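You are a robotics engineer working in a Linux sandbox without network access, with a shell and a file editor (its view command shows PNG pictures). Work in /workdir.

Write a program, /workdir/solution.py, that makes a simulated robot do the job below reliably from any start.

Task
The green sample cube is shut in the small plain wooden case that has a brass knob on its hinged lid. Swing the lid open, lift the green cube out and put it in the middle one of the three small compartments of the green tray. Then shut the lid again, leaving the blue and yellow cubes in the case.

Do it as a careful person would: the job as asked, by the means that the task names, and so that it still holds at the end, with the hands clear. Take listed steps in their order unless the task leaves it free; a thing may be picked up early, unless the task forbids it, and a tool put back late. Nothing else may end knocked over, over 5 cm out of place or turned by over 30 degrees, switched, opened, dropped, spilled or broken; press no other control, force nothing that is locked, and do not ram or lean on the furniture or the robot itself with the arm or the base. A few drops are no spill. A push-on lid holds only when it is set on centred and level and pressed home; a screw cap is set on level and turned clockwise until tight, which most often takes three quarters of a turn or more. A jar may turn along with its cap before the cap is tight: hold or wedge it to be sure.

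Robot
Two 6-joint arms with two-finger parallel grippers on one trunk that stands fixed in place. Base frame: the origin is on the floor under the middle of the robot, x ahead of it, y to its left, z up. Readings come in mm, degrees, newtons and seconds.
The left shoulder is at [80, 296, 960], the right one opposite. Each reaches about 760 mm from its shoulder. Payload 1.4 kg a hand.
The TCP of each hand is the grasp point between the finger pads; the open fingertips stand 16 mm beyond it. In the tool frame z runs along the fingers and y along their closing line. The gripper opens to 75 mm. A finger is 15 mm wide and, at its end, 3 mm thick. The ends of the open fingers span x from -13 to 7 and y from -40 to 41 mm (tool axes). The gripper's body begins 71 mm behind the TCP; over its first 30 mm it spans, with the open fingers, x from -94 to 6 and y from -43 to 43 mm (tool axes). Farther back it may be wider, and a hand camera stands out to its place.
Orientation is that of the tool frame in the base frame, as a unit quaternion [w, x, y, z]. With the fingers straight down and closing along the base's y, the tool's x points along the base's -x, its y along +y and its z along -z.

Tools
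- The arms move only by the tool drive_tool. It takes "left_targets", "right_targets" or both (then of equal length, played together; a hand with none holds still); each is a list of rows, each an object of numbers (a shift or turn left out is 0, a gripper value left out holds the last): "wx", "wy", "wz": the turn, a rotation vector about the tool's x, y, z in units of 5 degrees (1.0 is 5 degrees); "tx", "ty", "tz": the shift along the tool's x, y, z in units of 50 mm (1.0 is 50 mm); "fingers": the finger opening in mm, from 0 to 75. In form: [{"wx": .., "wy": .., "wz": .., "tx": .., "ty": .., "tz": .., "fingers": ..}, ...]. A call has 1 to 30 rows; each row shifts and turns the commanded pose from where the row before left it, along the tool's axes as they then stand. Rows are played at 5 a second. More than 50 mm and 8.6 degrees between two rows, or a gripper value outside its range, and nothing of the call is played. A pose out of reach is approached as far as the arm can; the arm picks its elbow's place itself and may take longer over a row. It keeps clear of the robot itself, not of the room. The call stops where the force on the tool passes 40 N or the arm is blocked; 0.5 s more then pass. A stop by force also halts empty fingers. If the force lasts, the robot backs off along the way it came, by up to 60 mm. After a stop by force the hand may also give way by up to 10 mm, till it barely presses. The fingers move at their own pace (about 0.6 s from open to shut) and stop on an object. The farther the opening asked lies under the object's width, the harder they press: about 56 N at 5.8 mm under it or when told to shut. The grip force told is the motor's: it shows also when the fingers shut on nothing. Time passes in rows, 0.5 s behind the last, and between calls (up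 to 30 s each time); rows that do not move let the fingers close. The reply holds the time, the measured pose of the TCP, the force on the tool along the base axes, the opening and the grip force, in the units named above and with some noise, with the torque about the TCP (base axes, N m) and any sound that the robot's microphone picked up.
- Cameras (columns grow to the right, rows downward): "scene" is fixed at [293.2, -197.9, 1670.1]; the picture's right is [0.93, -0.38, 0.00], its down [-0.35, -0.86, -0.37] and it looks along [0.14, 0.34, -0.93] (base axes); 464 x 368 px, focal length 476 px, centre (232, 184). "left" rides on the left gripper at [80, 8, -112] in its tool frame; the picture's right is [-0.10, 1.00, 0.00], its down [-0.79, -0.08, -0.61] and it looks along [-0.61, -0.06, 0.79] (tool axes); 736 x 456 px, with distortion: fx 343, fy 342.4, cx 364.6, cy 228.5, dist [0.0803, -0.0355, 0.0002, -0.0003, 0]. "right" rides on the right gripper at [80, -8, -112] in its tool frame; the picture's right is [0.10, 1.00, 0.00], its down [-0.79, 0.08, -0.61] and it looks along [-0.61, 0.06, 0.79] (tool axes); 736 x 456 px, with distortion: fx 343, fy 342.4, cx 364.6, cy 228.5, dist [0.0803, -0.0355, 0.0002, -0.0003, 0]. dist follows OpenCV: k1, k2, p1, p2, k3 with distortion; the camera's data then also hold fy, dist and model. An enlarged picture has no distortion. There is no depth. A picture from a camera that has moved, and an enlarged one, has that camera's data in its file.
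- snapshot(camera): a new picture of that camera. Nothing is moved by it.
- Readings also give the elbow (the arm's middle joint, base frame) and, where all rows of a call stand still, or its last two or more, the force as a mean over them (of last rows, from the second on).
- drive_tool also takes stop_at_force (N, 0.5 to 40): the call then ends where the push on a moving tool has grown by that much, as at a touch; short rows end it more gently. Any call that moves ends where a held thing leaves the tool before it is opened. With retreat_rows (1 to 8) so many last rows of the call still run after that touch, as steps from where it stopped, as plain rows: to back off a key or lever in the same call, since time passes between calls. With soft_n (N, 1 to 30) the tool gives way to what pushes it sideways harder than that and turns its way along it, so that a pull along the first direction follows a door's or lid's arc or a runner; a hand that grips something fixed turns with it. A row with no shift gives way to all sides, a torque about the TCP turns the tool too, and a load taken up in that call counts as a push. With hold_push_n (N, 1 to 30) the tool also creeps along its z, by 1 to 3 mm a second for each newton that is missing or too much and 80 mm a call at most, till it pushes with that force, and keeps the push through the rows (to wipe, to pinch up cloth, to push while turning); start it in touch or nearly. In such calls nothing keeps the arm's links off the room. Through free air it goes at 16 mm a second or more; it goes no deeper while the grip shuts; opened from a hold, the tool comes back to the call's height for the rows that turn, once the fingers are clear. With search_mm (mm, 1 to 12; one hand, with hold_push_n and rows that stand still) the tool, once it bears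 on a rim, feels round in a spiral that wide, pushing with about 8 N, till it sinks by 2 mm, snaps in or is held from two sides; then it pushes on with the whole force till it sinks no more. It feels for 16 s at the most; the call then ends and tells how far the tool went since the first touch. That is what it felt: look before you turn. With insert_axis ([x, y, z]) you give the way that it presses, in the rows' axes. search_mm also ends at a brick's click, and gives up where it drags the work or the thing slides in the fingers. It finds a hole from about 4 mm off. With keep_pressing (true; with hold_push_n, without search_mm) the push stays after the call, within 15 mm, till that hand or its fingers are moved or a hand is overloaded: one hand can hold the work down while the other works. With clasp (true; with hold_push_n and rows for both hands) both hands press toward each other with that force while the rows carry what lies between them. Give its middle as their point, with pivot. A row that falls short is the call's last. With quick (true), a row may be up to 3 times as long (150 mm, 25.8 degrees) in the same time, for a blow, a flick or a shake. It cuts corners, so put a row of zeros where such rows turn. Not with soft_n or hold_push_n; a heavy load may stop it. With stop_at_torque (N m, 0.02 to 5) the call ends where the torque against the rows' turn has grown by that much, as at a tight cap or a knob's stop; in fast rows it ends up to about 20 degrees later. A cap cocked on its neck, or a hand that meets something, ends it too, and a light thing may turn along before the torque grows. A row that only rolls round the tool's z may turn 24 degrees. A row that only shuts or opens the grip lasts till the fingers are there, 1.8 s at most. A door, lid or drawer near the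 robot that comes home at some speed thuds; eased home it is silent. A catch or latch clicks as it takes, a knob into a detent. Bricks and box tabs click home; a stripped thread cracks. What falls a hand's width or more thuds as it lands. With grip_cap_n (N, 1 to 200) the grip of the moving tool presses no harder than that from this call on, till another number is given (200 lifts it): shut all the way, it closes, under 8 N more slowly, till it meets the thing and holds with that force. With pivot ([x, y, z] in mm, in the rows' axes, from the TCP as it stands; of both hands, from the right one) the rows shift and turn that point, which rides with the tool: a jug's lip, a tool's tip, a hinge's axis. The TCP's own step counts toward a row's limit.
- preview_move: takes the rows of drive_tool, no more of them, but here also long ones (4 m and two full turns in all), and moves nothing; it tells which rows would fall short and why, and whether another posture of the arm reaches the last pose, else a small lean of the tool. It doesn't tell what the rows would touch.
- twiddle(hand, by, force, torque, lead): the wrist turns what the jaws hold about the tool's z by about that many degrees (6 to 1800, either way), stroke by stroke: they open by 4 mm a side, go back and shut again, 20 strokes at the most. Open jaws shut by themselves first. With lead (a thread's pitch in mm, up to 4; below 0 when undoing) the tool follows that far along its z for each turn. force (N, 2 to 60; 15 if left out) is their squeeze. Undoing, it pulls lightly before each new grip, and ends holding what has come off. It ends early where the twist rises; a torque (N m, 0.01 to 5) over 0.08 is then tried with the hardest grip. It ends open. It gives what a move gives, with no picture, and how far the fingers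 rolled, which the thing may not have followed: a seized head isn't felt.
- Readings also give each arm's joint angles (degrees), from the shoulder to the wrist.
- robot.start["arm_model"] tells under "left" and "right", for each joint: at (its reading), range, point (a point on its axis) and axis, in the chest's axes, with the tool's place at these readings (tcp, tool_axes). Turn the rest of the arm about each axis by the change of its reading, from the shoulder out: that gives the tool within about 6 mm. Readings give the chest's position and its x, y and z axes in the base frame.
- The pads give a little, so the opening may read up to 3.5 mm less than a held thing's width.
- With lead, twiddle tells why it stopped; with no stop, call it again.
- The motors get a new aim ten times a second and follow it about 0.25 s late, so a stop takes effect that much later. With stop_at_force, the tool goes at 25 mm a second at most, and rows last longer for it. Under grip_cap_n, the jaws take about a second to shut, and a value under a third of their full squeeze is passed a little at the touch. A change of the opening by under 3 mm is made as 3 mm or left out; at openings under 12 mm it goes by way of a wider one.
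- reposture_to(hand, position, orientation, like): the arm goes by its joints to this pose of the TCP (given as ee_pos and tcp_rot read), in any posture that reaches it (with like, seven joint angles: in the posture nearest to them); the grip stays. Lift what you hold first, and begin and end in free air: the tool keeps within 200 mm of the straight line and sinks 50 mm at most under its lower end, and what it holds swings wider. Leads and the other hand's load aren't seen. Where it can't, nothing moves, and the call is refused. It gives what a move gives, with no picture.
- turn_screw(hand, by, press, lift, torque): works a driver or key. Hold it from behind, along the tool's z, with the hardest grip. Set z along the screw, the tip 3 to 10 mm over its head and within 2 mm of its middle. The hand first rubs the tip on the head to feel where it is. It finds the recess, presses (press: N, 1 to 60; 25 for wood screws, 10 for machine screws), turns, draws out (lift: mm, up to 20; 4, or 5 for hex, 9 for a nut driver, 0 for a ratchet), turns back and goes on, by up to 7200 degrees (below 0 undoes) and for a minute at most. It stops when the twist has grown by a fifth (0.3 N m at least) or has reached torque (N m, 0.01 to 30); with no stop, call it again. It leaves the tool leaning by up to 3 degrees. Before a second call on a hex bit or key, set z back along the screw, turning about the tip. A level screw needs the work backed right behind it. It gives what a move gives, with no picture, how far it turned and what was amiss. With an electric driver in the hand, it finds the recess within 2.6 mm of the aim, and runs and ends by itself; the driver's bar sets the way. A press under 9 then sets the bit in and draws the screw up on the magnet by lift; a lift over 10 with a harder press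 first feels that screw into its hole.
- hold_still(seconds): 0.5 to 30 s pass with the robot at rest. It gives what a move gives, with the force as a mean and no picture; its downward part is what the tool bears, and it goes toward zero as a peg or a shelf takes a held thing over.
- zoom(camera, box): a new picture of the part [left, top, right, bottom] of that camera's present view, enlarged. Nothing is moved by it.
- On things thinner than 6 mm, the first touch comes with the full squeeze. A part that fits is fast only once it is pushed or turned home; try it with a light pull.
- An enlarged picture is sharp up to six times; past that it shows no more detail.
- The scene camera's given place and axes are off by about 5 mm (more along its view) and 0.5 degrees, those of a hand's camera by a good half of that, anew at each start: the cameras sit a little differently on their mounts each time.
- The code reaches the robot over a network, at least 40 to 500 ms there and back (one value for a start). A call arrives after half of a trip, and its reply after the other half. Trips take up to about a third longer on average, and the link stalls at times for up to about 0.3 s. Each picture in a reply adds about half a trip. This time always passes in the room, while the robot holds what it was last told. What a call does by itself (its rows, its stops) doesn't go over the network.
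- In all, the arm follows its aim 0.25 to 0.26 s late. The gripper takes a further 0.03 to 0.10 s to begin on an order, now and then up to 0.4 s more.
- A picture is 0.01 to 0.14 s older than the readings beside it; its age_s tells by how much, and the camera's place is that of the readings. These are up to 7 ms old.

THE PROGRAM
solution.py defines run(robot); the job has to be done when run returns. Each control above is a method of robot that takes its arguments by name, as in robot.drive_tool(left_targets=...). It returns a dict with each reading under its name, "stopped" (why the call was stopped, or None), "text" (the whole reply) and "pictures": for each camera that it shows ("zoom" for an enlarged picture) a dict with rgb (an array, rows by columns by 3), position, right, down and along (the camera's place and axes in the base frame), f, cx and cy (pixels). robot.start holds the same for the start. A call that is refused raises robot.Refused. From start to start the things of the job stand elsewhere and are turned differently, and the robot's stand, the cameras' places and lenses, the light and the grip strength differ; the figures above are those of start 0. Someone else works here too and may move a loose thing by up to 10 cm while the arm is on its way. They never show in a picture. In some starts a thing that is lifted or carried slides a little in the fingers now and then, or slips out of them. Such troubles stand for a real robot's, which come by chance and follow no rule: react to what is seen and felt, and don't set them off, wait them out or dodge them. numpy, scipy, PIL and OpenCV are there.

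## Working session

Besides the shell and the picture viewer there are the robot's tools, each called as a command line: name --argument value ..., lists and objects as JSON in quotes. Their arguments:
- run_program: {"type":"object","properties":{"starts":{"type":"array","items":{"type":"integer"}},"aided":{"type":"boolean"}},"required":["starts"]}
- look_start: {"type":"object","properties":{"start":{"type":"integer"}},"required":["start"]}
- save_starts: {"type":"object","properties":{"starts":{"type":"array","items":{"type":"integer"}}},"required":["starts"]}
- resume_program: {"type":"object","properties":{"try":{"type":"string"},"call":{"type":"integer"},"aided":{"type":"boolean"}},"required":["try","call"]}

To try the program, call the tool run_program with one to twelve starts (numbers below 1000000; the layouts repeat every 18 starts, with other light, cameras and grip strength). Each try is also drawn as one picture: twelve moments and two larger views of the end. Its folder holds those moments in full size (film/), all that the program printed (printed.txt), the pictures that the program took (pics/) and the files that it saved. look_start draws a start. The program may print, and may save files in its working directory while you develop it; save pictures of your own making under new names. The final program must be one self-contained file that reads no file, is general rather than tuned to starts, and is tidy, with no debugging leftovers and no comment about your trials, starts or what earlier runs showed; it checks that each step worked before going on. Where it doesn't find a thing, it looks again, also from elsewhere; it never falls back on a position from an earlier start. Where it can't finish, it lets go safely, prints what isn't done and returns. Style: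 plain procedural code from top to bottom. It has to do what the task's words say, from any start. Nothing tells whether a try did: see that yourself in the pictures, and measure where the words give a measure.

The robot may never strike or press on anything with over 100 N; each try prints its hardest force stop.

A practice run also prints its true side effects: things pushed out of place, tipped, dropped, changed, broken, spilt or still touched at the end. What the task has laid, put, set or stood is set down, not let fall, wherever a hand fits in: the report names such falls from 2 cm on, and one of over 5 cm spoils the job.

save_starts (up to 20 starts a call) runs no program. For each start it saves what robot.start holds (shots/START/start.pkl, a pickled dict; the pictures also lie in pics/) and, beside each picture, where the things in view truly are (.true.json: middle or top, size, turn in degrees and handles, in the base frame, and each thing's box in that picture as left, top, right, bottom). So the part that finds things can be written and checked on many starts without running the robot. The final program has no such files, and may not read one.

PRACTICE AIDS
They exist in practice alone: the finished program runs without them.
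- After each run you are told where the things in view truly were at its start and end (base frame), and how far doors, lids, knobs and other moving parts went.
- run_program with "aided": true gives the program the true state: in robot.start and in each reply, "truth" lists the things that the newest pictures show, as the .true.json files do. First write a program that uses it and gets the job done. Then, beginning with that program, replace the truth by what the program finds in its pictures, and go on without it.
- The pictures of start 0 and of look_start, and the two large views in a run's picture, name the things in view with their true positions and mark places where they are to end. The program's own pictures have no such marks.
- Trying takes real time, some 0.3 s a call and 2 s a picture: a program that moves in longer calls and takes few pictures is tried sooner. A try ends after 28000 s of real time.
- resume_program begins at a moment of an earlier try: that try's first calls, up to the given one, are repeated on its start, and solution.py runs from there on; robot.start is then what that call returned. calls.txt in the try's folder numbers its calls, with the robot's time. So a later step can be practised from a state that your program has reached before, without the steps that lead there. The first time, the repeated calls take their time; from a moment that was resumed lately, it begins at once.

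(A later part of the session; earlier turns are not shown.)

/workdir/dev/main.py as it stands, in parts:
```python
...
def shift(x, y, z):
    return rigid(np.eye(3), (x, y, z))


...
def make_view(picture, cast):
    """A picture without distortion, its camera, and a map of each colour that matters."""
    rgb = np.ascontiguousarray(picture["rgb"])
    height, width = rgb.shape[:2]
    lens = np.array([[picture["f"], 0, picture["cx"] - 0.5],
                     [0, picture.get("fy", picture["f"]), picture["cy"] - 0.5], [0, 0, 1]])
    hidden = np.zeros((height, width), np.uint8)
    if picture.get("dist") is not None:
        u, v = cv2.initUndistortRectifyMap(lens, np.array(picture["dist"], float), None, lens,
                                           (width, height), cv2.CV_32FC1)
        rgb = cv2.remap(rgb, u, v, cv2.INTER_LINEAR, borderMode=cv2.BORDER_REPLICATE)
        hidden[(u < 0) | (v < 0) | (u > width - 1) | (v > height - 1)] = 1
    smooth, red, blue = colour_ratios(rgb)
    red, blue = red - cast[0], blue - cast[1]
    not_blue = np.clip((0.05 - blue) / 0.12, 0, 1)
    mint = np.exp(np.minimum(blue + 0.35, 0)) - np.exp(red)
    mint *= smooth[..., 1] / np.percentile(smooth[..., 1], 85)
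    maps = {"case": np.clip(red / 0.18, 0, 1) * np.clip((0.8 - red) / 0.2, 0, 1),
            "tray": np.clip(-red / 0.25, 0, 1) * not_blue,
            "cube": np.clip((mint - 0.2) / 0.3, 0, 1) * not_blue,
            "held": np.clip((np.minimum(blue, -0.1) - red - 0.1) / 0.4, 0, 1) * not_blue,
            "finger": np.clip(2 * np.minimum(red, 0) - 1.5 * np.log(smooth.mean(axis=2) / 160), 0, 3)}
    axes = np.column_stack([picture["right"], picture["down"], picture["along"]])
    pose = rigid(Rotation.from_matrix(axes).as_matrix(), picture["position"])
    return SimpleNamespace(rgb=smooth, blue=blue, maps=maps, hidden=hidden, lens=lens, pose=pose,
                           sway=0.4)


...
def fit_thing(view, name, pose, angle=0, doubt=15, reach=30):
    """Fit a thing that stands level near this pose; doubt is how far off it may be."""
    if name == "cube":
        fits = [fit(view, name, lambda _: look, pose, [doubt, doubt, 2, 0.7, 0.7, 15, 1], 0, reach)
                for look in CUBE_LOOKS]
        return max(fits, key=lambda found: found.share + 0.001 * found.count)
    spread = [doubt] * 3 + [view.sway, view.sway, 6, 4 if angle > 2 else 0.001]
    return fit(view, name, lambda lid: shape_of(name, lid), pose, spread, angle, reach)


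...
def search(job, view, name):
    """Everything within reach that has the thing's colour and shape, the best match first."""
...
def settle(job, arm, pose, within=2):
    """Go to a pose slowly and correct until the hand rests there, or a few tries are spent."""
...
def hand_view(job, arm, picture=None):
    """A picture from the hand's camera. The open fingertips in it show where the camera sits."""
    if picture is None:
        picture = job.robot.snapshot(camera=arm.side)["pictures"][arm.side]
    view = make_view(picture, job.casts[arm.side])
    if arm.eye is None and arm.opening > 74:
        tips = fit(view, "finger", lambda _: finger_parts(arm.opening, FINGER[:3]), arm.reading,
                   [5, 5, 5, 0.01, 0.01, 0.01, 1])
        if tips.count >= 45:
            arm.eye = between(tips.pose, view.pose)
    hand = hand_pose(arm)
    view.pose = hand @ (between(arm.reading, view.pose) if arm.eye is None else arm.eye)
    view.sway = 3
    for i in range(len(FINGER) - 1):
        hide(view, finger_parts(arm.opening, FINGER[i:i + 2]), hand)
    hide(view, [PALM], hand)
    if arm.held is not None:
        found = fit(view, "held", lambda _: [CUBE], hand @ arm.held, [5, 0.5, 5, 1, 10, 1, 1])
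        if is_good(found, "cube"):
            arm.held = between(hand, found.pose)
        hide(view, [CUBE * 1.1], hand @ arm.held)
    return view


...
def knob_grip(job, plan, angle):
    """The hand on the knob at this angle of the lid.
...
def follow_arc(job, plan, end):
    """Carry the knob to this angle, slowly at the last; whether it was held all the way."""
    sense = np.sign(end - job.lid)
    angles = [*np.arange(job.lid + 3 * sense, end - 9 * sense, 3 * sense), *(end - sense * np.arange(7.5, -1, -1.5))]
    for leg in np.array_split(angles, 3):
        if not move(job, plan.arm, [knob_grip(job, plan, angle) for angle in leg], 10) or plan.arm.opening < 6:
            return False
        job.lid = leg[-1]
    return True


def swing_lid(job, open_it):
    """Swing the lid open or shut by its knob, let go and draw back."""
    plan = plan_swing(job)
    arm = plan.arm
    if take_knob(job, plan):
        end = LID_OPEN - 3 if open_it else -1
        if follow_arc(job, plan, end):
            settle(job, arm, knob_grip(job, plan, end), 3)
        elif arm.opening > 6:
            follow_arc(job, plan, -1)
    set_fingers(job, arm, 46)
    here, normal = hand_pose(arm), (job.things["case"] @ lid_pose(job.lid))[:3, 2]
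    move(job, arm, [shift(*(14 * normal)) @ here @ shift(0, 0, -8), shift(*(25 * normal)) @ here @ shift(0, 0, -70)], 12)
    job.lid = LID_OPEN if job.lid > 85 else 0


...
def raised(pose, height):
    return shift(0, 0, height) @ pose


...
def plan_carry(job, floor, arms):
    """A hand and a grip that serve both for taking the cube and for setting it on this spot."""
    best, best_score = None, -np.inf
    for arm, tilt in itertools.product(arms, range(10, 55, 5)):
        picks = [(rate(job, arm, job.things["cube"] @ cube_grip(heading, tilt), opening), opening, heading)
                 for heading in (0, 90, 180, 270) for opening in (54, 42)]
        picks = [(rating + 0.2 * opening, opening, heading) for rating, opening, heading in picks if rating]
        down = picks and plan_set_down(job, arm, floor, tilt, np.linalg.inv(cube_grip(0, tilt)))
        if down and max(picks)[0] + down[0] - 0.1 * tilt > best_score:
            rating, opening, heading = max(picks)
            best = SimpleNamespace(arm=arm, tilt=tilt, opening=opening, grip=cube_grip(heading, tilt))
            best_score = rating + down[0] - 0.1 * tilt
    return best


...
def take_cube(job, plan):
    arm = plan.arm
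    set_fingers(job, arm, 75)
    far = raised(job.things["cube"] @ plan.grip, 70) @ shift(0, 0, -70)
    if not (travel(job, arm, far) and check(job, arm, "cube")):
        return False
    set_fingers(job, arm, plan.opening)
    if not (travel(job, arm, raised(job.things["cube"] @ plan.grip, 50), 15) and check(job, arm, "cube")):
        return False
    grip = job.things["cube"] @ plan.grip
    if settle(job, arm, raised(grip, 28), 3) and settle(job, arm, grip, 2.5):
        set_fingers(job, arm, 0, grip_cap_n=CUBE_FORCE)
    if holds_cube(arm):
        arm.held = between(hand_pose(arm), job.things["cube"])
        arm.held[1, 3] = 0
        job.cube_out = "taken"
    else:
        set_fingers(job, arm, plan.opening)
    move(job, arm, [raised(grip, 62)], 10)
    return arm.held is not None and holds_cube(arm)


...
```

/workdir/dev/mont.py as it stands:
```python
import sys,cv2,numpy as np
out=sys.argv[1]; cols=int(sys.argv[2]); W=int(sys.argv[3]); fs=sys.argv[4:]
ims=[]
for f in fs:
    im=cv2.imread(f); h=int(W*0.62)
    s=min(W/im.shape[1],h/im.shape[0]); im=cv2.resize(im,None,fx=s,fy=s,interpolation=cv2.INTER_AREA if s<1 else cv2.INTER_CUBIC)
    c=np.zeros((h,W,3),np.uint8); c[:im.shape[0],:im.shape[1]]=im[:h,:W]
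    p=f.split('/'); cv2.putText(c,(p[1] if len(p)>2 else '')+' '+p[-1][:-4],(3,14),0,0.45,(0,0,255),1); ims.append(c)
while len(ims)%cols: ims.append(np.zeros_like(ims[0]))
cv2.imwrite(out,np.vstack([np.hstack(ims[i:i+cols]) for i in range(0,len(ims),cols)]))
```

View /workdir/runs/009_start0/film.png

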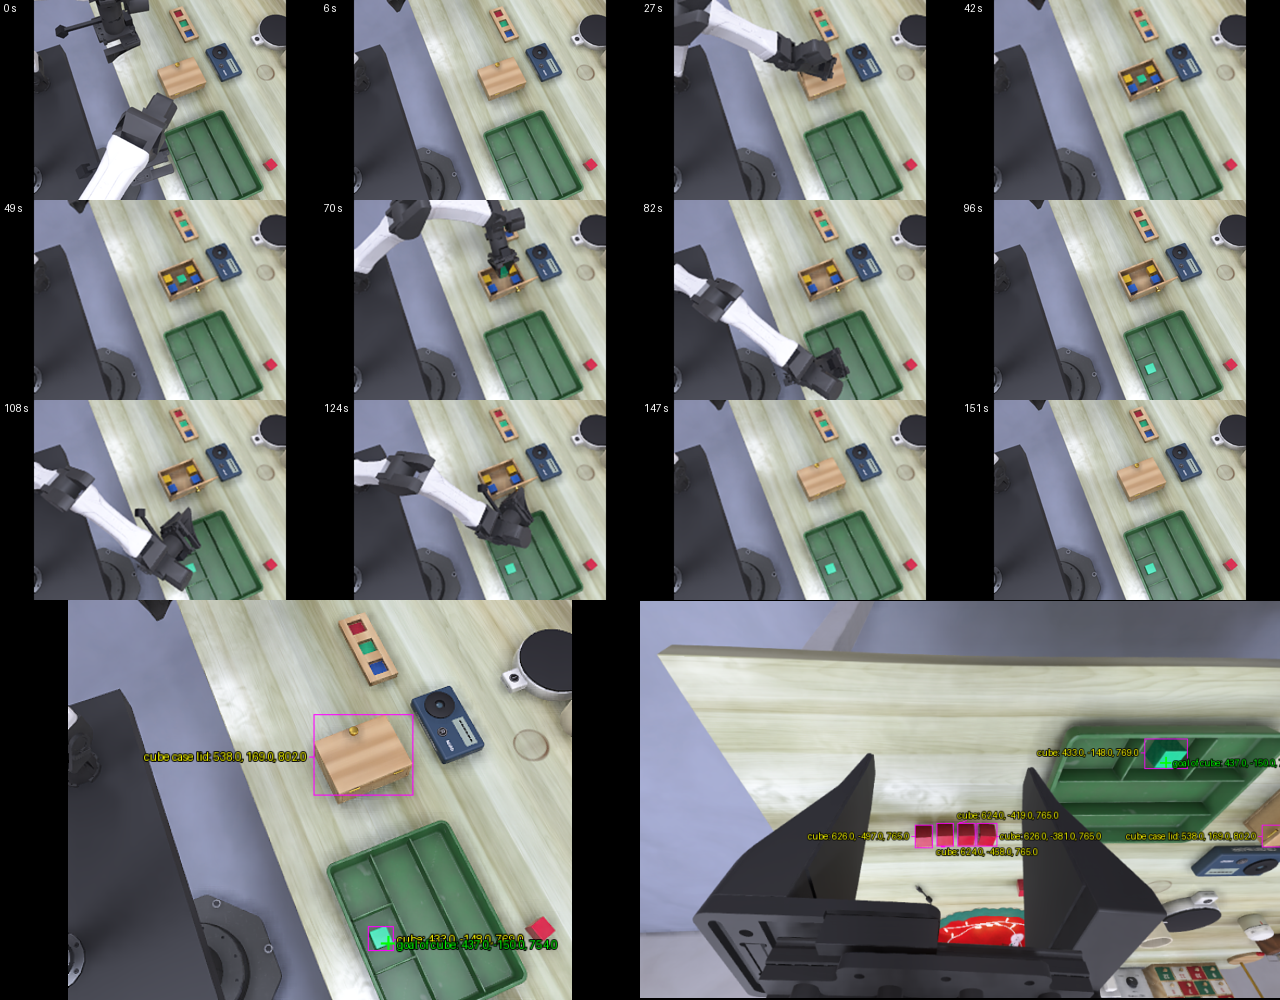

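View /tmp/m.png

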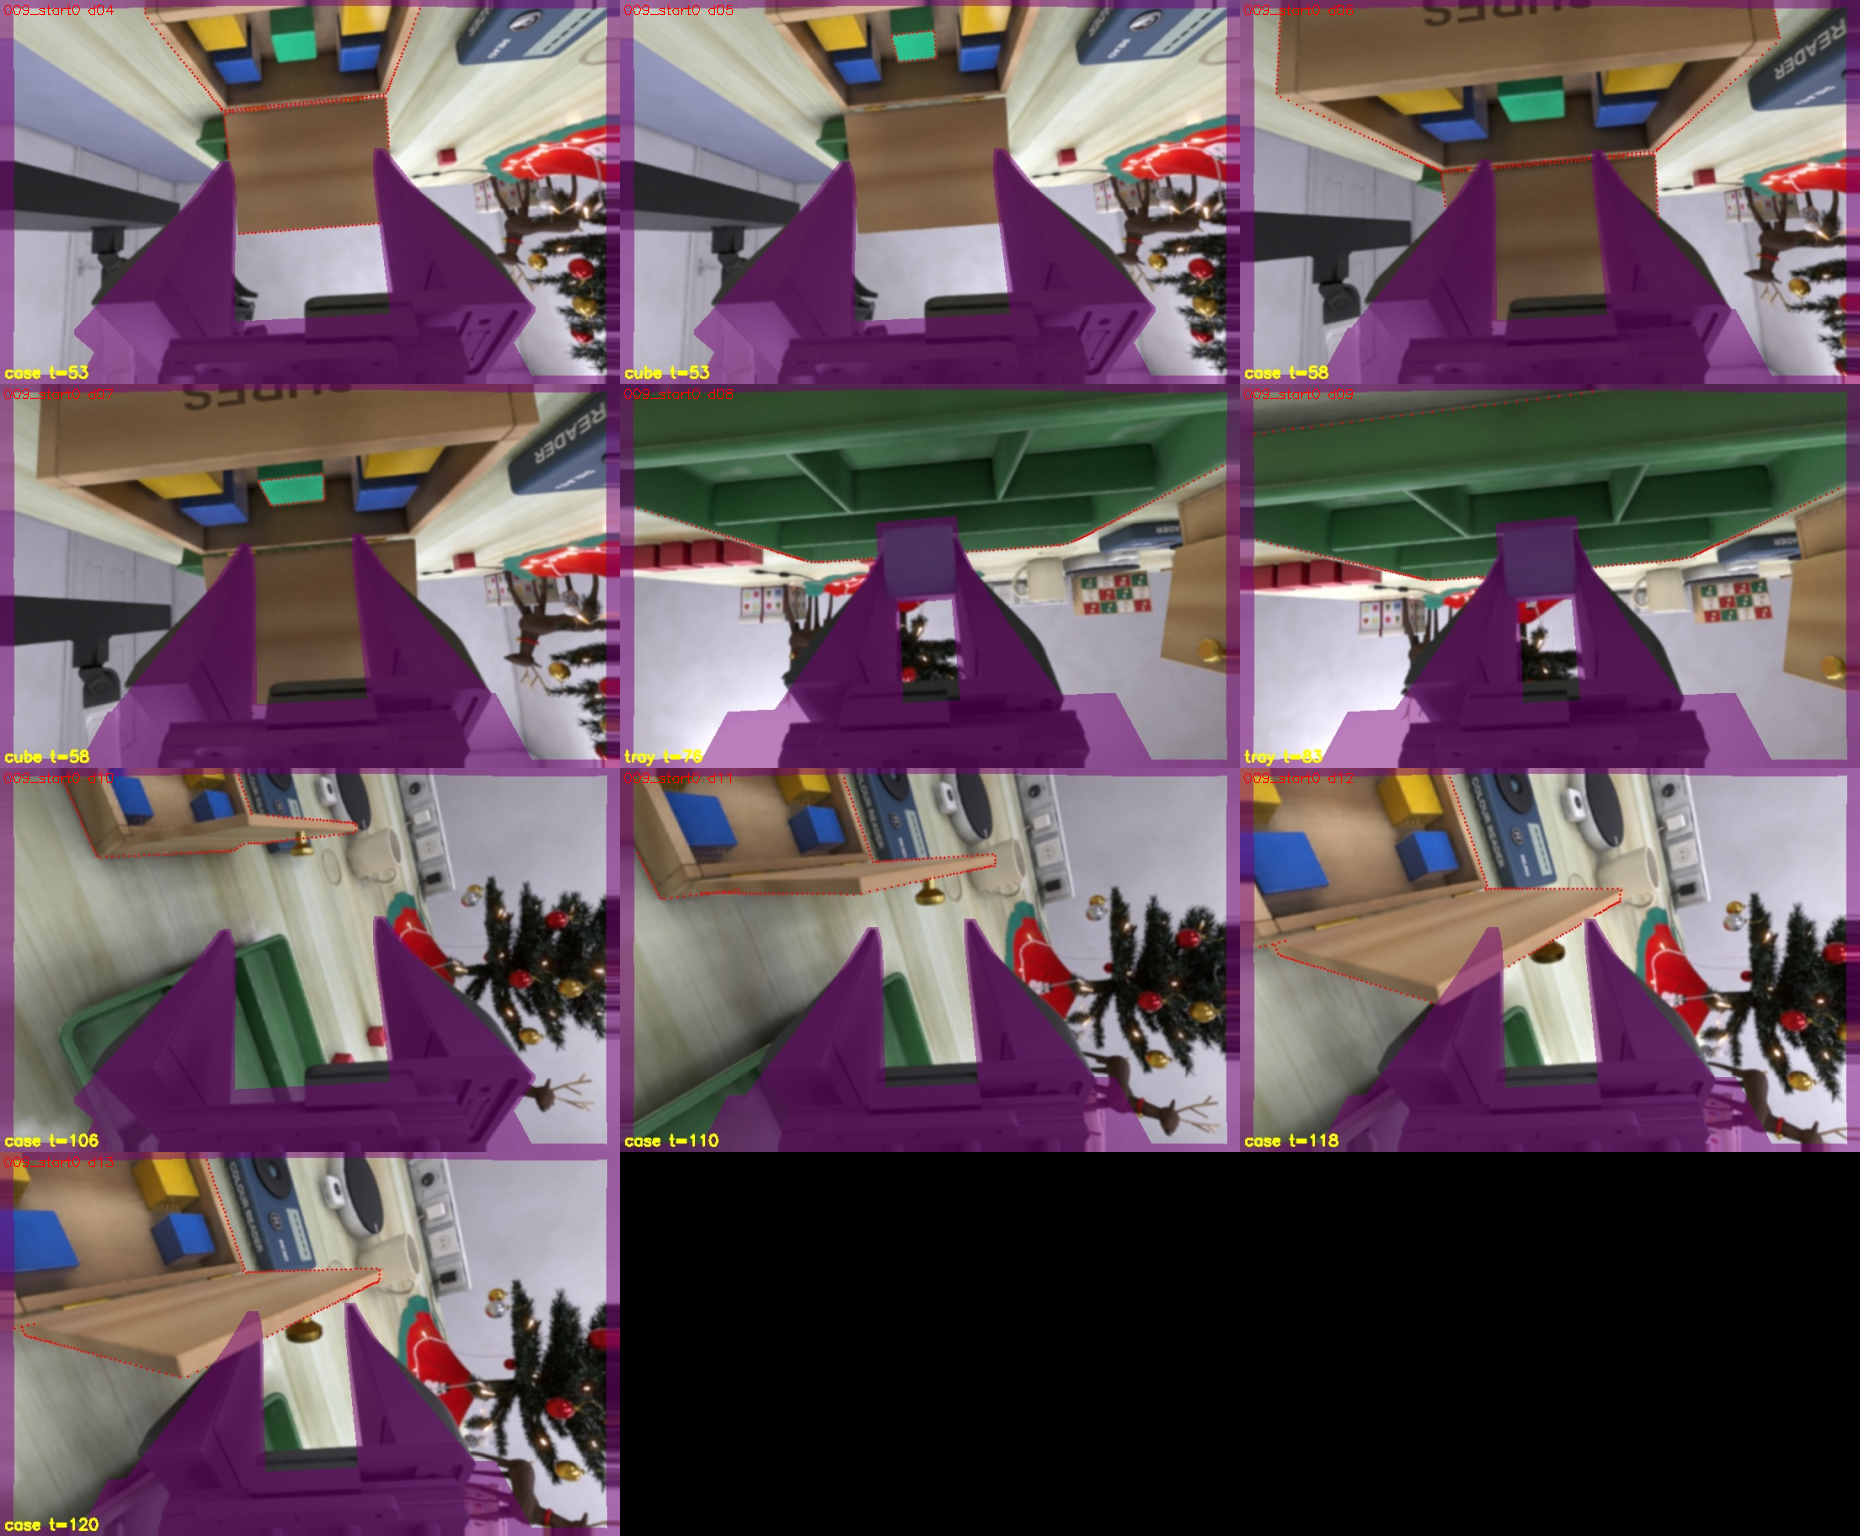

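```bash
cd /workdir; python - <<'E'
s=open('dev/main.py').read()
def rep(a,b,n=1):
    global s
    assert s.count(a)>=1,a
    s=s.replace(a,b)
rep("for opening in (54, 42)]","for opening in (44,)]")
rep("4 if angle > 2 else 0.001]","view.lid_doubt if angle > 2 else 0.001]")
rep("sway=0.4)","sway=0.4, lid_doubt=4)")
rep("view.sway = 3\n","view.sway, view.lid_doubt = 3, 0.7\n")
rep("""    angles = [*np.arange(job.lid + 3 * sense, end - 9 * sense, 3 * sense), *(end - sense * np.arange(7.5, -1, -1.5))]
    for leg in np.array_split(angles, 3):
""","""    angles = [*np.arange(job.lid + 3 * sense, end - 11 * sense, 3 * sense),
              *(end - sense * np.linspace(3.2, 0, 20) ** 2)]
    for leg in np.array_split(angles, 3):
""")
rep("""        if follow_arc(job, plan, end):
            settle(job, arm, knob_grip(job, plan, end), 3)
""","""        if follow_arc(job, plan, end):
            settle(job, arm, knob_grip(job, plan, end), 5)
""")
rep("raised(job.things[\"cube\"] @ plan.grip, 70) @ shift(0, 0, -70)","raised(job.things[\"cube\"] @ plan.grip, 45) @ shift(0, 0, -80)")
open('dev/main.py','w').write(s)
E
cat dev/main.py dev/harness.py > solution.py
```

```text
(no output)
```

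run_program --starts '[1,2,3,4,5,6,7,8]' --aided true

```text
start 1: the program ran to its end; ended at 152 s after 85 calls; force stops 0; side effects: none; picture: runs/010_start1/film.png
truly, at the start (base frame, mm): cube case lid middle [490.0, 121.0, 802.0], turned to -0.0 degrees (shut 0.0, open 105.0); tray's small middle compartment top [387.0, -200.0, 754.0], turned -90.0 degrees; cube case middle [490.0, 120.0, 774.0], turned 180.0 degrees; compartment tray middle [460.0, -200.0, 767.0], turned -90.0 degrees; read key middle [658.0, 112.0, 776.0], slid to -0.0 (shut 0.0, open 2.0)
truly, at the end (base frame, mm): cube case lid middle [487.0, 109.0, 802.0], turned to -0.0 degrees (shut 0.0, open 105.0); cube middle [388.0, -199.0, 769.0], turned -91.0 degrees; tray's small middle compartment top [387.0, -200.0, 754.0], turned -90.0 degrees; cube middle [574.0, -469.0, 765.0], turned -90.0 degrees; cube middle [573.0, -508.0, 765.0], turned -88.0 degrees; cube middle [576.0, -431.0, 765.0], turned -96.0 degrees; cube middle [576.0, -547.0, 765.0], turned -87.0 degrees; compartment tray middle [460.0, -200.0, 767.0], turned -90.0 degrees; sorting board middle [610.0, 360.0, 758.0], turned -90.0 degrees
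truly, parts that move: cube case lid turns from 0 (shut) to 105 (open) degrees: -0 at the start, -0 to 105 on the way, -0 at the end; read key slides from 0 (shut) to 2 (open) mm: -0 at the start, -0 to -0 on the way, -0 at the end; turntable key slides from 0 (shut) to 2 (open) mm: -0 at the start, -0 to -0 on the way, -0 at the end
Done: the green cube is in its compartment and the lid is shut.

start 2: the program ran to its end; ended at 124 s after 72 calls; force stops 0; side effects: none; picture: runs/010_start2/film.png
truly, at the start (base frame, mm): cube case lid middle [590.0, 171.0, 802.0], turned to -0.0 degrees (shut 0.0, open 105.0); tray's small middle compartment top [487.0, -150.0, 754.0], turned -90.0 degrees; cube case middle [590.0, 170.0, 774.0], turned 180.0 degrees; compartment tray middle [560.0, -150.0, 767.0], turned -90.0 degrees
truly, at the end (base frame, mm): cube case lid middle [585.0, 165.0, 802.0], turned to -0.0 degrees (shut 0.0, open 105.0); cube middle [487.0, -148.0, 769.0], turned -100.0 degrees; tray's small middle compartment top [487.0, -150.0, 754.0], turned -90.0 degrees
truly, parts that move: cube case lid turns from 0 (shut) to 105 (open) degrees: -0 at the start, -0 to 105 on the way, -0 at the end; read key slides from 0 (shut) to 2 (open) mm: -0 at the start, -0 to -0 on the way, -0 at the end; turntable key slides from 0 (shut) to 2 (open) mm: -0 at the start, -0 to -0 on the way, -0 at the end
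Done: the green cube is in its compartment and the lid is shut.

start 3: the program ran to its end; ended at 144 s after 86 calls; force stops 0; side effects: none; picture: runs/010_start3/film.png
truly, at the start (base frame, mm): cube case lid middle [540.0, 121.0, 802.0], turned to -0.0 degrees (shut 0.0, open 105.0); tray's small middle compartment top [437.0, -200.0, 754.0], turned -90.0 degrees; cube case middle [540.0, 120.0, 774.0], turned 180.0 degrees; compartment tray middle [510.0, -200.0, 767.0], turned -90.0 degrees
truly, at the end (base frame, mm): cube case lid middle [539.0, 118.0, 802.0], turned to -0.0 degrees (shut 0.0, open 105.0); cube middle [434.0, -199.0, 769.0], turned -90.0 degrees; tray's small middle compartment top [437.0, -200.0, 754.0], turned -90.0 degrees; cube middle [624.0, -469.0, 765.0], turned -90.0 degrees; cube middle [623.0, -508.0, 765.0], turned -88.0 degrees; cube middle [626.0, -431.0, 765.0], turned -96.0 degrees; cube middle [626.0, -547.0, 765.0], turned -87.0 degrees; compartment tray middle [510.0, -200.0, 767.0], turned -90.0 degrees
truly, parts that move: cube case lid turns from 0 (shut) to 105 (open) degrees: -0 at the start, -0 to 105 on the way, -0 at the end; read key slides from 0 (shut) to 2 (open) mm: -0 at the start, -0 to -0 on the way, -0 at the end; turntable key slides from 0 (shut) to 2 (open) mm: -0 at the start, -0 to -0 on the way, -0 at the end
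Done: the green cube is in its compartment and the lid is shut.

start 4: the program ran to its end; ended at 175 s after 83 calls; force stops 0; side effects: none; picture: runs/010_start4/film.png
truly, at the start (base frame, mm): cube case lid middle [540.0, 171.0, 802.0], turned to -0.0 degrees (shut 0.0, open 105.0); tray's small middle compartment top [437.0, -150.0, 754.0], turned -90.0 degrees; compartment tray middle [510.0, -150.0, 767.0], turned -90.0 degrees; cube case middle [540.0, 170.0, 774.0], turned 180.0 degrees
truly, at the end (base frame, mm): cube case lid middle [542.0, 169.0, 802.0], turned to -0.0 degrees (shut 0.0, open 105.0); cube middle [437.0, -148.0, 769.0], turned -90.0 degrees; tray's small middle compartment top [437.0, -150.0, 754.0], turned -90.0 degrees; cube middle [624.0, -458.0, 765.0], turned -88.0 degrees; cube middle [626.0, -497.0, 765.0], turned -87.0 degrees; cube middle [624.0, -419.0, 765.0], turned -90.0 degrees; cube middle [626.0, -381.0, 765.0], turned -96.0 degrees
truly, parts that move: cube case lid turns from 0 (shut) to 105 (open) degrees: -0 at the start, -0 to 105 on the way, -0 at the end; read key slides from 0 (shut) to 2 (open) mm: -0 at the start, -0 to -0 on the way, -0 at the end; turntable key slides from 0 (shut) to 2 (open) mm: -0 at the start, -0 to -0 on the way, -0 at the end
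Done: the green cube is in its compartment and the lid is shut.

start 5: the program ran to its end; ended at 122 s after 79 calls; force stops 0; side effects: none; picture: runs/010_start5/film.png
truly, at the start (base frame, mm): cube case lid middle [490.0, 121.0, 802.0], turned to -0.0 degrees (shut 0.0, open 105.0); tray's small middle compartment top [387.0, -200.0, 754.0], turned -90.0 degrees; cube case middle [490.0, 120.0, 774.0], turned 180.0 degrees; compartment tray middle [460.0, -200.0, 767.0], turned -90.0 degrees
truly, at the end (base frame, mm): cube case lid middle [489.0, 115.0, 802.0], turned to -0.0 degrees (shut 0.0, open 105.0); cube middle [385.0, -200.0, 769.0], turned -90.0 degrees; tray's small middle compartment top [387.0, -200.0, 754.0], turned -90.0 degrees; cube middle [574.0, -469.0, 765.0], turned -90.0 degrees; cube middle [573.0, -508.0, 765.0], turned -88.0 degrees; cube middle [576.0, -431.0, 765.0], turned -96.0 degrees; cube middle [576.0, -547.0, 765.0], turned -87.0 degrees; compartment tray middle [460.0, -200.0, 767.0], turned -90.0 degrees; cube middle [440.0, 135.0, 770.0], turned -89.0 degrees
truly, parts that move: cube case lid turns from 0 (shut) to 105 (open) degrees: -0 at the start, -0 to 105 on the way, -0 at the end; read key slides from 0 (shut) to 2 (open) mm: -0 at the start, -0 to -0 on the way, -0 at the end; turntable key slides from 0 (shut) to 2 (open) mm: -0 at the start, -0 to -0 on the way, -0 at the end
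Done: the green cube is in its compartment and the lid is shut.

start 6: the program ran to its end; ended at 116 s after 72 calls; force stops 0; side effects: none; picture: runs/010_start6/film.png
truly, at the start (base frame, mm): cube case lid middle [590.0, 171.0, 802.0], turned to -0.0 degrees (shut 0.0, open 105.0); tray's small middle compartment top [487.0, -150.0, 754.0], turned -90.0 degrees; cube case middle [590.0, 170.0, 774.0], turned 180.0 degrees; compartment tray middle [560.0, -150.0, 767.0], turned -90.0 degrees
truly, at the end (base frame, mm): cube case lid middle [589.0, 166.0, 802.0], turned to -0.0 degrees (shut 0.0, open 105.0); cube middle [486.0, -150.0, 769.0], turned -101.0 degrees; tray's small middle compartment top [487.0, -150.0, 754.0], turned -90.0 degrees; cube middle [540.0, 185.0, 770.0], turned -87.0 degrees
truly, parts that move: cube case lid turns from 0 (shut) to 105 (open) degrees: -0 at the start, -0 to 105 on the way, -0 at the end; read key slides from 0 (shut) to 2 (open) mm: -0 at the start, -0 to -0 on the way, -0 at the end; turntable key slides from 0 (shut) to 2 (open) mm: -0 at the start, -0 to -0 on the way, -0 at the end
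Done: the green cube is in its compartment and the lid is shut.

start 7: the program ran to its end; ended at 120 s after 70 calls; force stops 0; side effects: none; picture: runs/010_start7/film.png
truly, at the start (base frame, mm): cube case lid middle [540.0, 121.0, 802.0], turned to -0.0 degrees (shut 0.0, open 105.0); tray's small middle compartment top [437.0, -200.0, 754.0], turned -90.0 degrees; cube case middle [540.0, 120.0, 774.0], turned -180.0 degrees; compartment tray middle [510.0, -200.0, 767.0], turned -90.0 degrees
truly, at the end (base frame, mm): cube case lid middle [536.0, 120.0, 802.0], turned to -0.0 degrees (shut 0.0, open 105.0); cube middle [436.0, -201.0, 769.0], turned -91.0 degrees; tray's small middle compartment top [437.0, -200.0, 754.0], turned -90.0 degrees; cube middle [624.0, -469.0, 765.0], turned -90.0 degrees; compartment tray middle [510.0, -200.0, 767.0], turned -90.0 degrees; cube middle [626.0, -431.0, 765.0], turned -96.0 degrees; cube middle [624.0, -508.0, 765.0], turned -87.0 degrees
truly, parts that move: cube case lid turns from 0 (shut) to 105 (open) degrees: -0 at the start, -0 to 105 on the way, -0 at the end; read key slides from 0 (shut) to 2 (open) mm: -0 at the start, -0 to -0 on the way, -0 at the end; turntable key slides from 0 (shut) to 2 (open) mm: -0 at the start, -0 to -0 on the way, -0 at the end
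Done: the green cube is in its compartment and the lid is shut.

start 8: the program ran to its end; ended at 120 s after 76 calls; force stops 0; side effects: none; picture: runs/010_start8/film.png
truly, at the start (base frame, mm): cube case lid middle [490.0, 121.0, 802.0], turned to -0.0 degrees (shut 0.0, open 105.0); tray's small middle compartment top [387.0, -200.0, 754.0], turned -90.0 degrees; cube case middle [490.0, 120.0, 774.0], turned 180.0 degrees; compartment tray middle [460.0, -200.0, 767.0], turned -90.0 degrees; read key middle [658.0, 112.0, 776.0], slid to -0.0 (shut 0.0, open 2.0)
truly, at the end (base frame, mm): cube case lid middle [489.0, 117.0, 802.0], turned to -0.0 degrees (shut 0.0, open 105.0); cube middle [385.0, -199.0, 769.0], turned -90.0 degrees; tray's small middle compartment top [387.0, -200.0, 754.0], turned -90.0 degrees; cube middle [574.0, -469.0, 765.0], turned -90.0 degrees; cube middle [576.0, -431.0, 765.0], turned -96.0 degrees; cube middle [573.0, -508.0, 765.0], turned -88.0 degrees; compartment tray middle [460.0, -200.0, 767.0], turned -90.0 degrees; sorting board middle [610.0, 360.0, 758.0], turned -90.0 degrees; cube middle [440.0, 137.0, 770.0], turned -88.0 degrees
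truly, parts that move: cube case lid turns from 0 (shut) to 105 (open) degrees: -0 at the start, -0 to 105 on the way, -0 at the end; read key slides from 0 (shut) to 2 (open) mm: -0 at the start, -0 to -0 on the way, -0 at the end; turntable key slides from 0 (shut) to 2 (open) mm: -0 at the start, -0 to -0 on the way, -0 at the end
Done: the green cube is in its compartment and the lid is shut.
```

```bash
cd /workdir; cat > dev/an.py <<'E'
import sys,re,glob,numpy as np
for d in sorted(glob.glob('/workdir/runs/%s*'%sys.argv[1]),key=lambda d:(d.split('/')[-1][:3],int(d.split('start')[1]))):
    L=open(d+'/dbg.txt').read().split('\n')
    F=[(np.linalg.norm(eval(m.group(1))),l[:6].strip()) for l in L if (m:=re.search(r' F (\[.*?\])',l))]
    sh=[(float(m.group(2)),m.group(1),l[:6].strip()) for l in L if (m:=re.search(r'see (\w+).*share ([\d.]+)',l))]
    print(d.split('/')[-1],'T',L[-2][:6],'Fmax %.0f@%s'%max(F),'minshare',min(sh) if sh else None,'grips',[l.split()[-1] for l in L if ' grip ' in l],'plans',[l.split('plan')[1].split('cpu')[0].strip() for l in L if ' plan ' in l])
    for l in L:
        if re.search('MOVED|FAILED|UNSEEN|TEXT|scan|Traceback|Error|SLIP',l): print('     ',l[:170])
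E
python dev/an.py 010
```

```text
010_start1 T  149.4 Fmax 12@46.4 minshare (0.67, 'case', '66.3') grips ['17.1', '29.4', '17.4'] plans ['left -30 78', "('right', 45, 44)", 'left -30 78']
       144.0   TEXT None ['heard: thud']
010_start2 T  122.0 Fmax 13@71.1 minshare (0.75, 'case', '55.4') grips ['17.0', '29.4', '17.0'] plans ['left -30 72', "('left', 50, 44)", 'left -30 78']
       117.0   TEXT None ['heard: thud']
010_start3 T  143.0 Fmax 16@57.6 minshare (0.65, 'case', '57.6') grips ['17.1', '29.2', '17.2'] plans ['left -30 78', "('right', 50, 44)", "('right', 50, 44)", 'left -30 78']
        57.6   UNSEEN cube img 8
        57.6  take_cube FAILED
        76.8   UNSEEN case img 11
010_start4 T  174.4 Fmax 12@116.0 minshare (0.7, 'case', '64.9') grips ['17.1', '29.3', '17.3'] plans ['left -30 72', "('left', 45, 44)", 'left -30 72']
        96.8   >> scan
       105.0    see cube MOVED [ 437.8 -123.3  763.9] yaw 88.4 lid 0.0 n 26 share 1.00 twist [ 4.4  0.4 -1.2] offset [ 2.8  9.9 -8.6] img 10 
       147.5    TEXT None ['heard: thud']
       162.0   >> scan
       170.3    see cube MOVED [ 438.8 -145.6  764.8] yaw 2.0 lid 0.0 n 26 share 1.00 twist [ 3.7  2.5 -0.6] offset [2.6 2.2 2.2] img 15 
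010_start5 T  120.8 Fmax 11@113.2 minshare (0.69, 'case', '51.6') grips ['17.0', '29.4', '17.2'] plans ['left -30 78', "('right', 45, 44)", 'left -30 78']
010_start6 T  114.7 Fmax 16@64.3 minshare (0.73, 'case', '51.3') grips ['17.2', '29.2', '17.2'] plans ['left -30 72', "('left', 45, 44)", 'left -30 78']
       107.8    TEXT None ['heard: thud']
010_start7 T  118.4 Fmax 18@54.9 minshare (0.76, 'case', '51.0') grips ['17.1', '29.3', '17.5'] plans ['left -30 78', "('right', 50, 44)", 'left -30 78']
        54.9   UNSEEN case img 6
010_start8 T  118.6 Fmax 11@52.0 minshare (0.69, 'case', '52.0') grips ['17.0', '29.2', '17.3'] plans ['left -30 78', "('right', 45, 44)", 'left -30 78']
```

```bash
cd /workdir; sed -n '/plan (/,/>> swing_lid/p' runs/010_start3/dbg.txt | cut -c1-200; python dev/mont.py /tmp/m.png 3 620 runs/010_start3/d0[5-9].jpg runs/010_start3/d1[0-4].jpg runs/010_start7/d0[56].jpg
```

```text
  44.4  plan ('right', 50, 44) cpu 1.4
  44.4  >> take_cube
  53.9   move r ok [476.  118.7 867.4] 2 err [-0.4 -1.6 -0.6] q [ 53.  53.  63.  28. 127.  39.] F [-8.4, -11.3, -0.1] open 75.0
  53.9      truth [('ube case', [540.0, 117.0, 774.0], -179.0)]
  53.9   see case same [541.4 118.9 747.7] yaw 1.0 lid 105.1 n 153 share 0.77 twist [-0.  -0.5  0.7] offset [-2.7  0.5 -5.6] img 5 
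  53.9   see cube same [542.7 119.2 765.9] yaw 1.8 lid 0.0 n 31 share 1.00 twist [-0.  -0.5  0.7] offset [-2.7  0.5 -5.6] img 6 
  57.6   move r ok [538.7 119.1 822.9] 1 err [-0.8 -1.1 -1.8] q [ 47.  70.  39.  32. 123.  34.] F [-9.9, -12.1, 0.4] open 43.9
  57.6   see case same [541.4 118.9 747.7] yaw 1.0 lid 104.9 n 154 share 0.65 twist [ 0.  -0.3  0. ] offset [ 0.5  1.8 -5.6] img 7 
  57.6   UNSEEN cube img 8
  57.6  take_cube FAILED
  57.6  >> survey
  64.0    move r ok [ 269.7 -469.9 1009.2] 2 err [-0.2 -0.2 -2.6] q [-37.   1.  95.  76.  84. -37.] F [-4.2, 3.7, -4.1] open 43.9
  64.0   scene case [541.4 118.8 747.8] yaw 1.0 lid 103.7 cpu 0.3
  64.0   scene tray [ 509.8 -198.   752.6] yaw -0.4 lid 103.7 cpu 0.3
  64.0   scene cube [541.3 119.9 764.1] yaw 1.1 lid 103.7 cpu 0.2
  64.0  plan ('right', 50, 44) cpu 1.1
  64.0  >> take_cube
  73.0   move r ok [476.  118.6 867.5] 2 err [ 0.5 -1.6  0.9] q [ 52.  53.  61.  30. 127.  39.] F [-6.6, -9.9, -0.4] open 75.0
  73.0   see case same [541.4 118.8 747.8] yaw 1.0 lid 105.1 n 152 share 0.77 twist [-0.1 -0.6  0.5] offset [-2.6  0.3 -5.6] img 9 
  73.0   see cube same [542.2 119.2 766.1] yaw 1.5 lid 0.0 n 31 share 1.00 twist [-0.1 -0.6  0.5] offset [-2.6  0.3 -5.6] img 10 
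  76.8   move r ok [538.2 119.1 823.1] 1 err [ 0.1 -1.2 -0.3] q [ 47.  70.  38.  33. 124.  34.] F [-8.2, -8.4, 0.7] open 43.9
  76.8   UNSEEN case img 11
  76.8   see cube same [541.2 118.6 766.3] yaw 1.1 lid 0.0 n 31 share 0.72 twist [-0.1 -0.6  0.5] offset [-2.6  0.3 -5.6] img 12 
  80.1   move r ok [537.2 118.5 801.3] 1 err [-0.9  0.3  2.1] q [ 48.  71.  42.  28. 124.  35.] F [0.0, -0.3, 1.4] open 43.9
  81.7   move r ok [537.2 118.5 773.3] 1 err [-1.  -1.6 -5.3] q [ 48.  74.  43.  25. 124.  35.] F [-8.1, -7.8, 3.1] open 43.9
  82.7   move r ok [537.2 118.5 773.3] 1 err [-2.   1.2 -3.6] q [ 48.  74.  43.  24. 124.  35.] F [6.0, 6.8, -2.7] open 43.9
  83.5   move r ok [537.2 118.5 773.3] 1 err [-0.7 -2.  -3.9] q [ 47.  74.  43.  25. 124.  35.] F [-1.1, -1.2, -2.1] open 43.9
  84.4   move r ok [537.2 118.5 773.3] 1 err [-0.9 -0.4 -0.3] q [ 48.  74.  42.  26. 124.  35.] F [2.9, 3.7, -2.0] open 43.9
  86.0   grip 29.2
  88.0   move r ok [537.2 118.5 835.3] 1 err [-2.2 -1.6 -5.9] q [ 48.  70.  36.  36. 123.  35.] F [-0.7, -1.5, -2.1] open 29.2
  88.0  >> put_cube
  94.8   move r ok [ 431.6 -197.5  832.7] 3 err [-2.8 -1.8 -3.9] q [ 20.  12. 141. -20. 105.  14.] F [-5.6, -1.0, 1.7] open 29.2
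  94.8   see tray same [ 509.8 -198.   752.6] yaw -0.4 lid 0.0 n 144 share 0.98 twist [ 0.4 -0.6  0.3] offset [-3.   1.2  4.6] img 13 ('held', array([1.8, 0.1, 7.9]), array([   0.1, -132.4,   -0. ]))
  96.4   move r ok [ 431.9 -197.6  820.7] 1 err [-0.9  0.9 -0.8] q [ 20.  16. 142. -25. 106.  14.] F [-1.5, -1.0, 2.2] open 29.2
  96.4   see tray same [ 509.8 -198.   752.6] yaw -0.4 lid 0.0 n 149 share 0.94 twist [ 0.4 -0.5  0.4] offset [-3.  -0.7  4.7] img 14 ('held', array([1.1, 0.1, 8.3]), array([  -0. , -133.4,   -0.1]))
  98.3   move r ok [ 431.1 -197.6  793.6] 1 err [-1.  -0.3 -1.3] q [ 21.  23. 143. -33. 106.  14.] F [-0.3, 0.0, 2.2] open 29.2
  99.3   move r ok [ 431.1 -197.6  778.1] 1 err [-1.2 -0.5 -0.5] q [ 21.  27. 144. -38. 106.  14.] F [-4.1, -1.0, 7.2] open 29.2
 103.0   move r ok [ 431.1 -197.6  848.6] 1 err [-2.3 -1.1 -1.6] q [ 21.  10. 141. -18. 106.  14.] F [-0.1, -0.7, -3.7] open 40.4
 103.0  >> survey
 105.4    move r ok [ 269.7 -469.9 1009.2] 1 err [-2.8 -2.  -1.4] q [-37.   1.  98.  74.  85. -36.] F [-3.8, 4.6, -3.5] open 40.4
 105.4   scene case [541.4 118.9 747.7] yaw 1.0 lid 103.7 cpu 0.4
 105.4   scene tray [ 510.1 -197.9  752.6] yaw -0.4 lid 103.7 cpu 0.3
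 105.4   scene cube [ 432.9 -197.5  765.2] yaw 89.4 lid 103.7 cpu 0.3
 105.4  >> swing_lid
```

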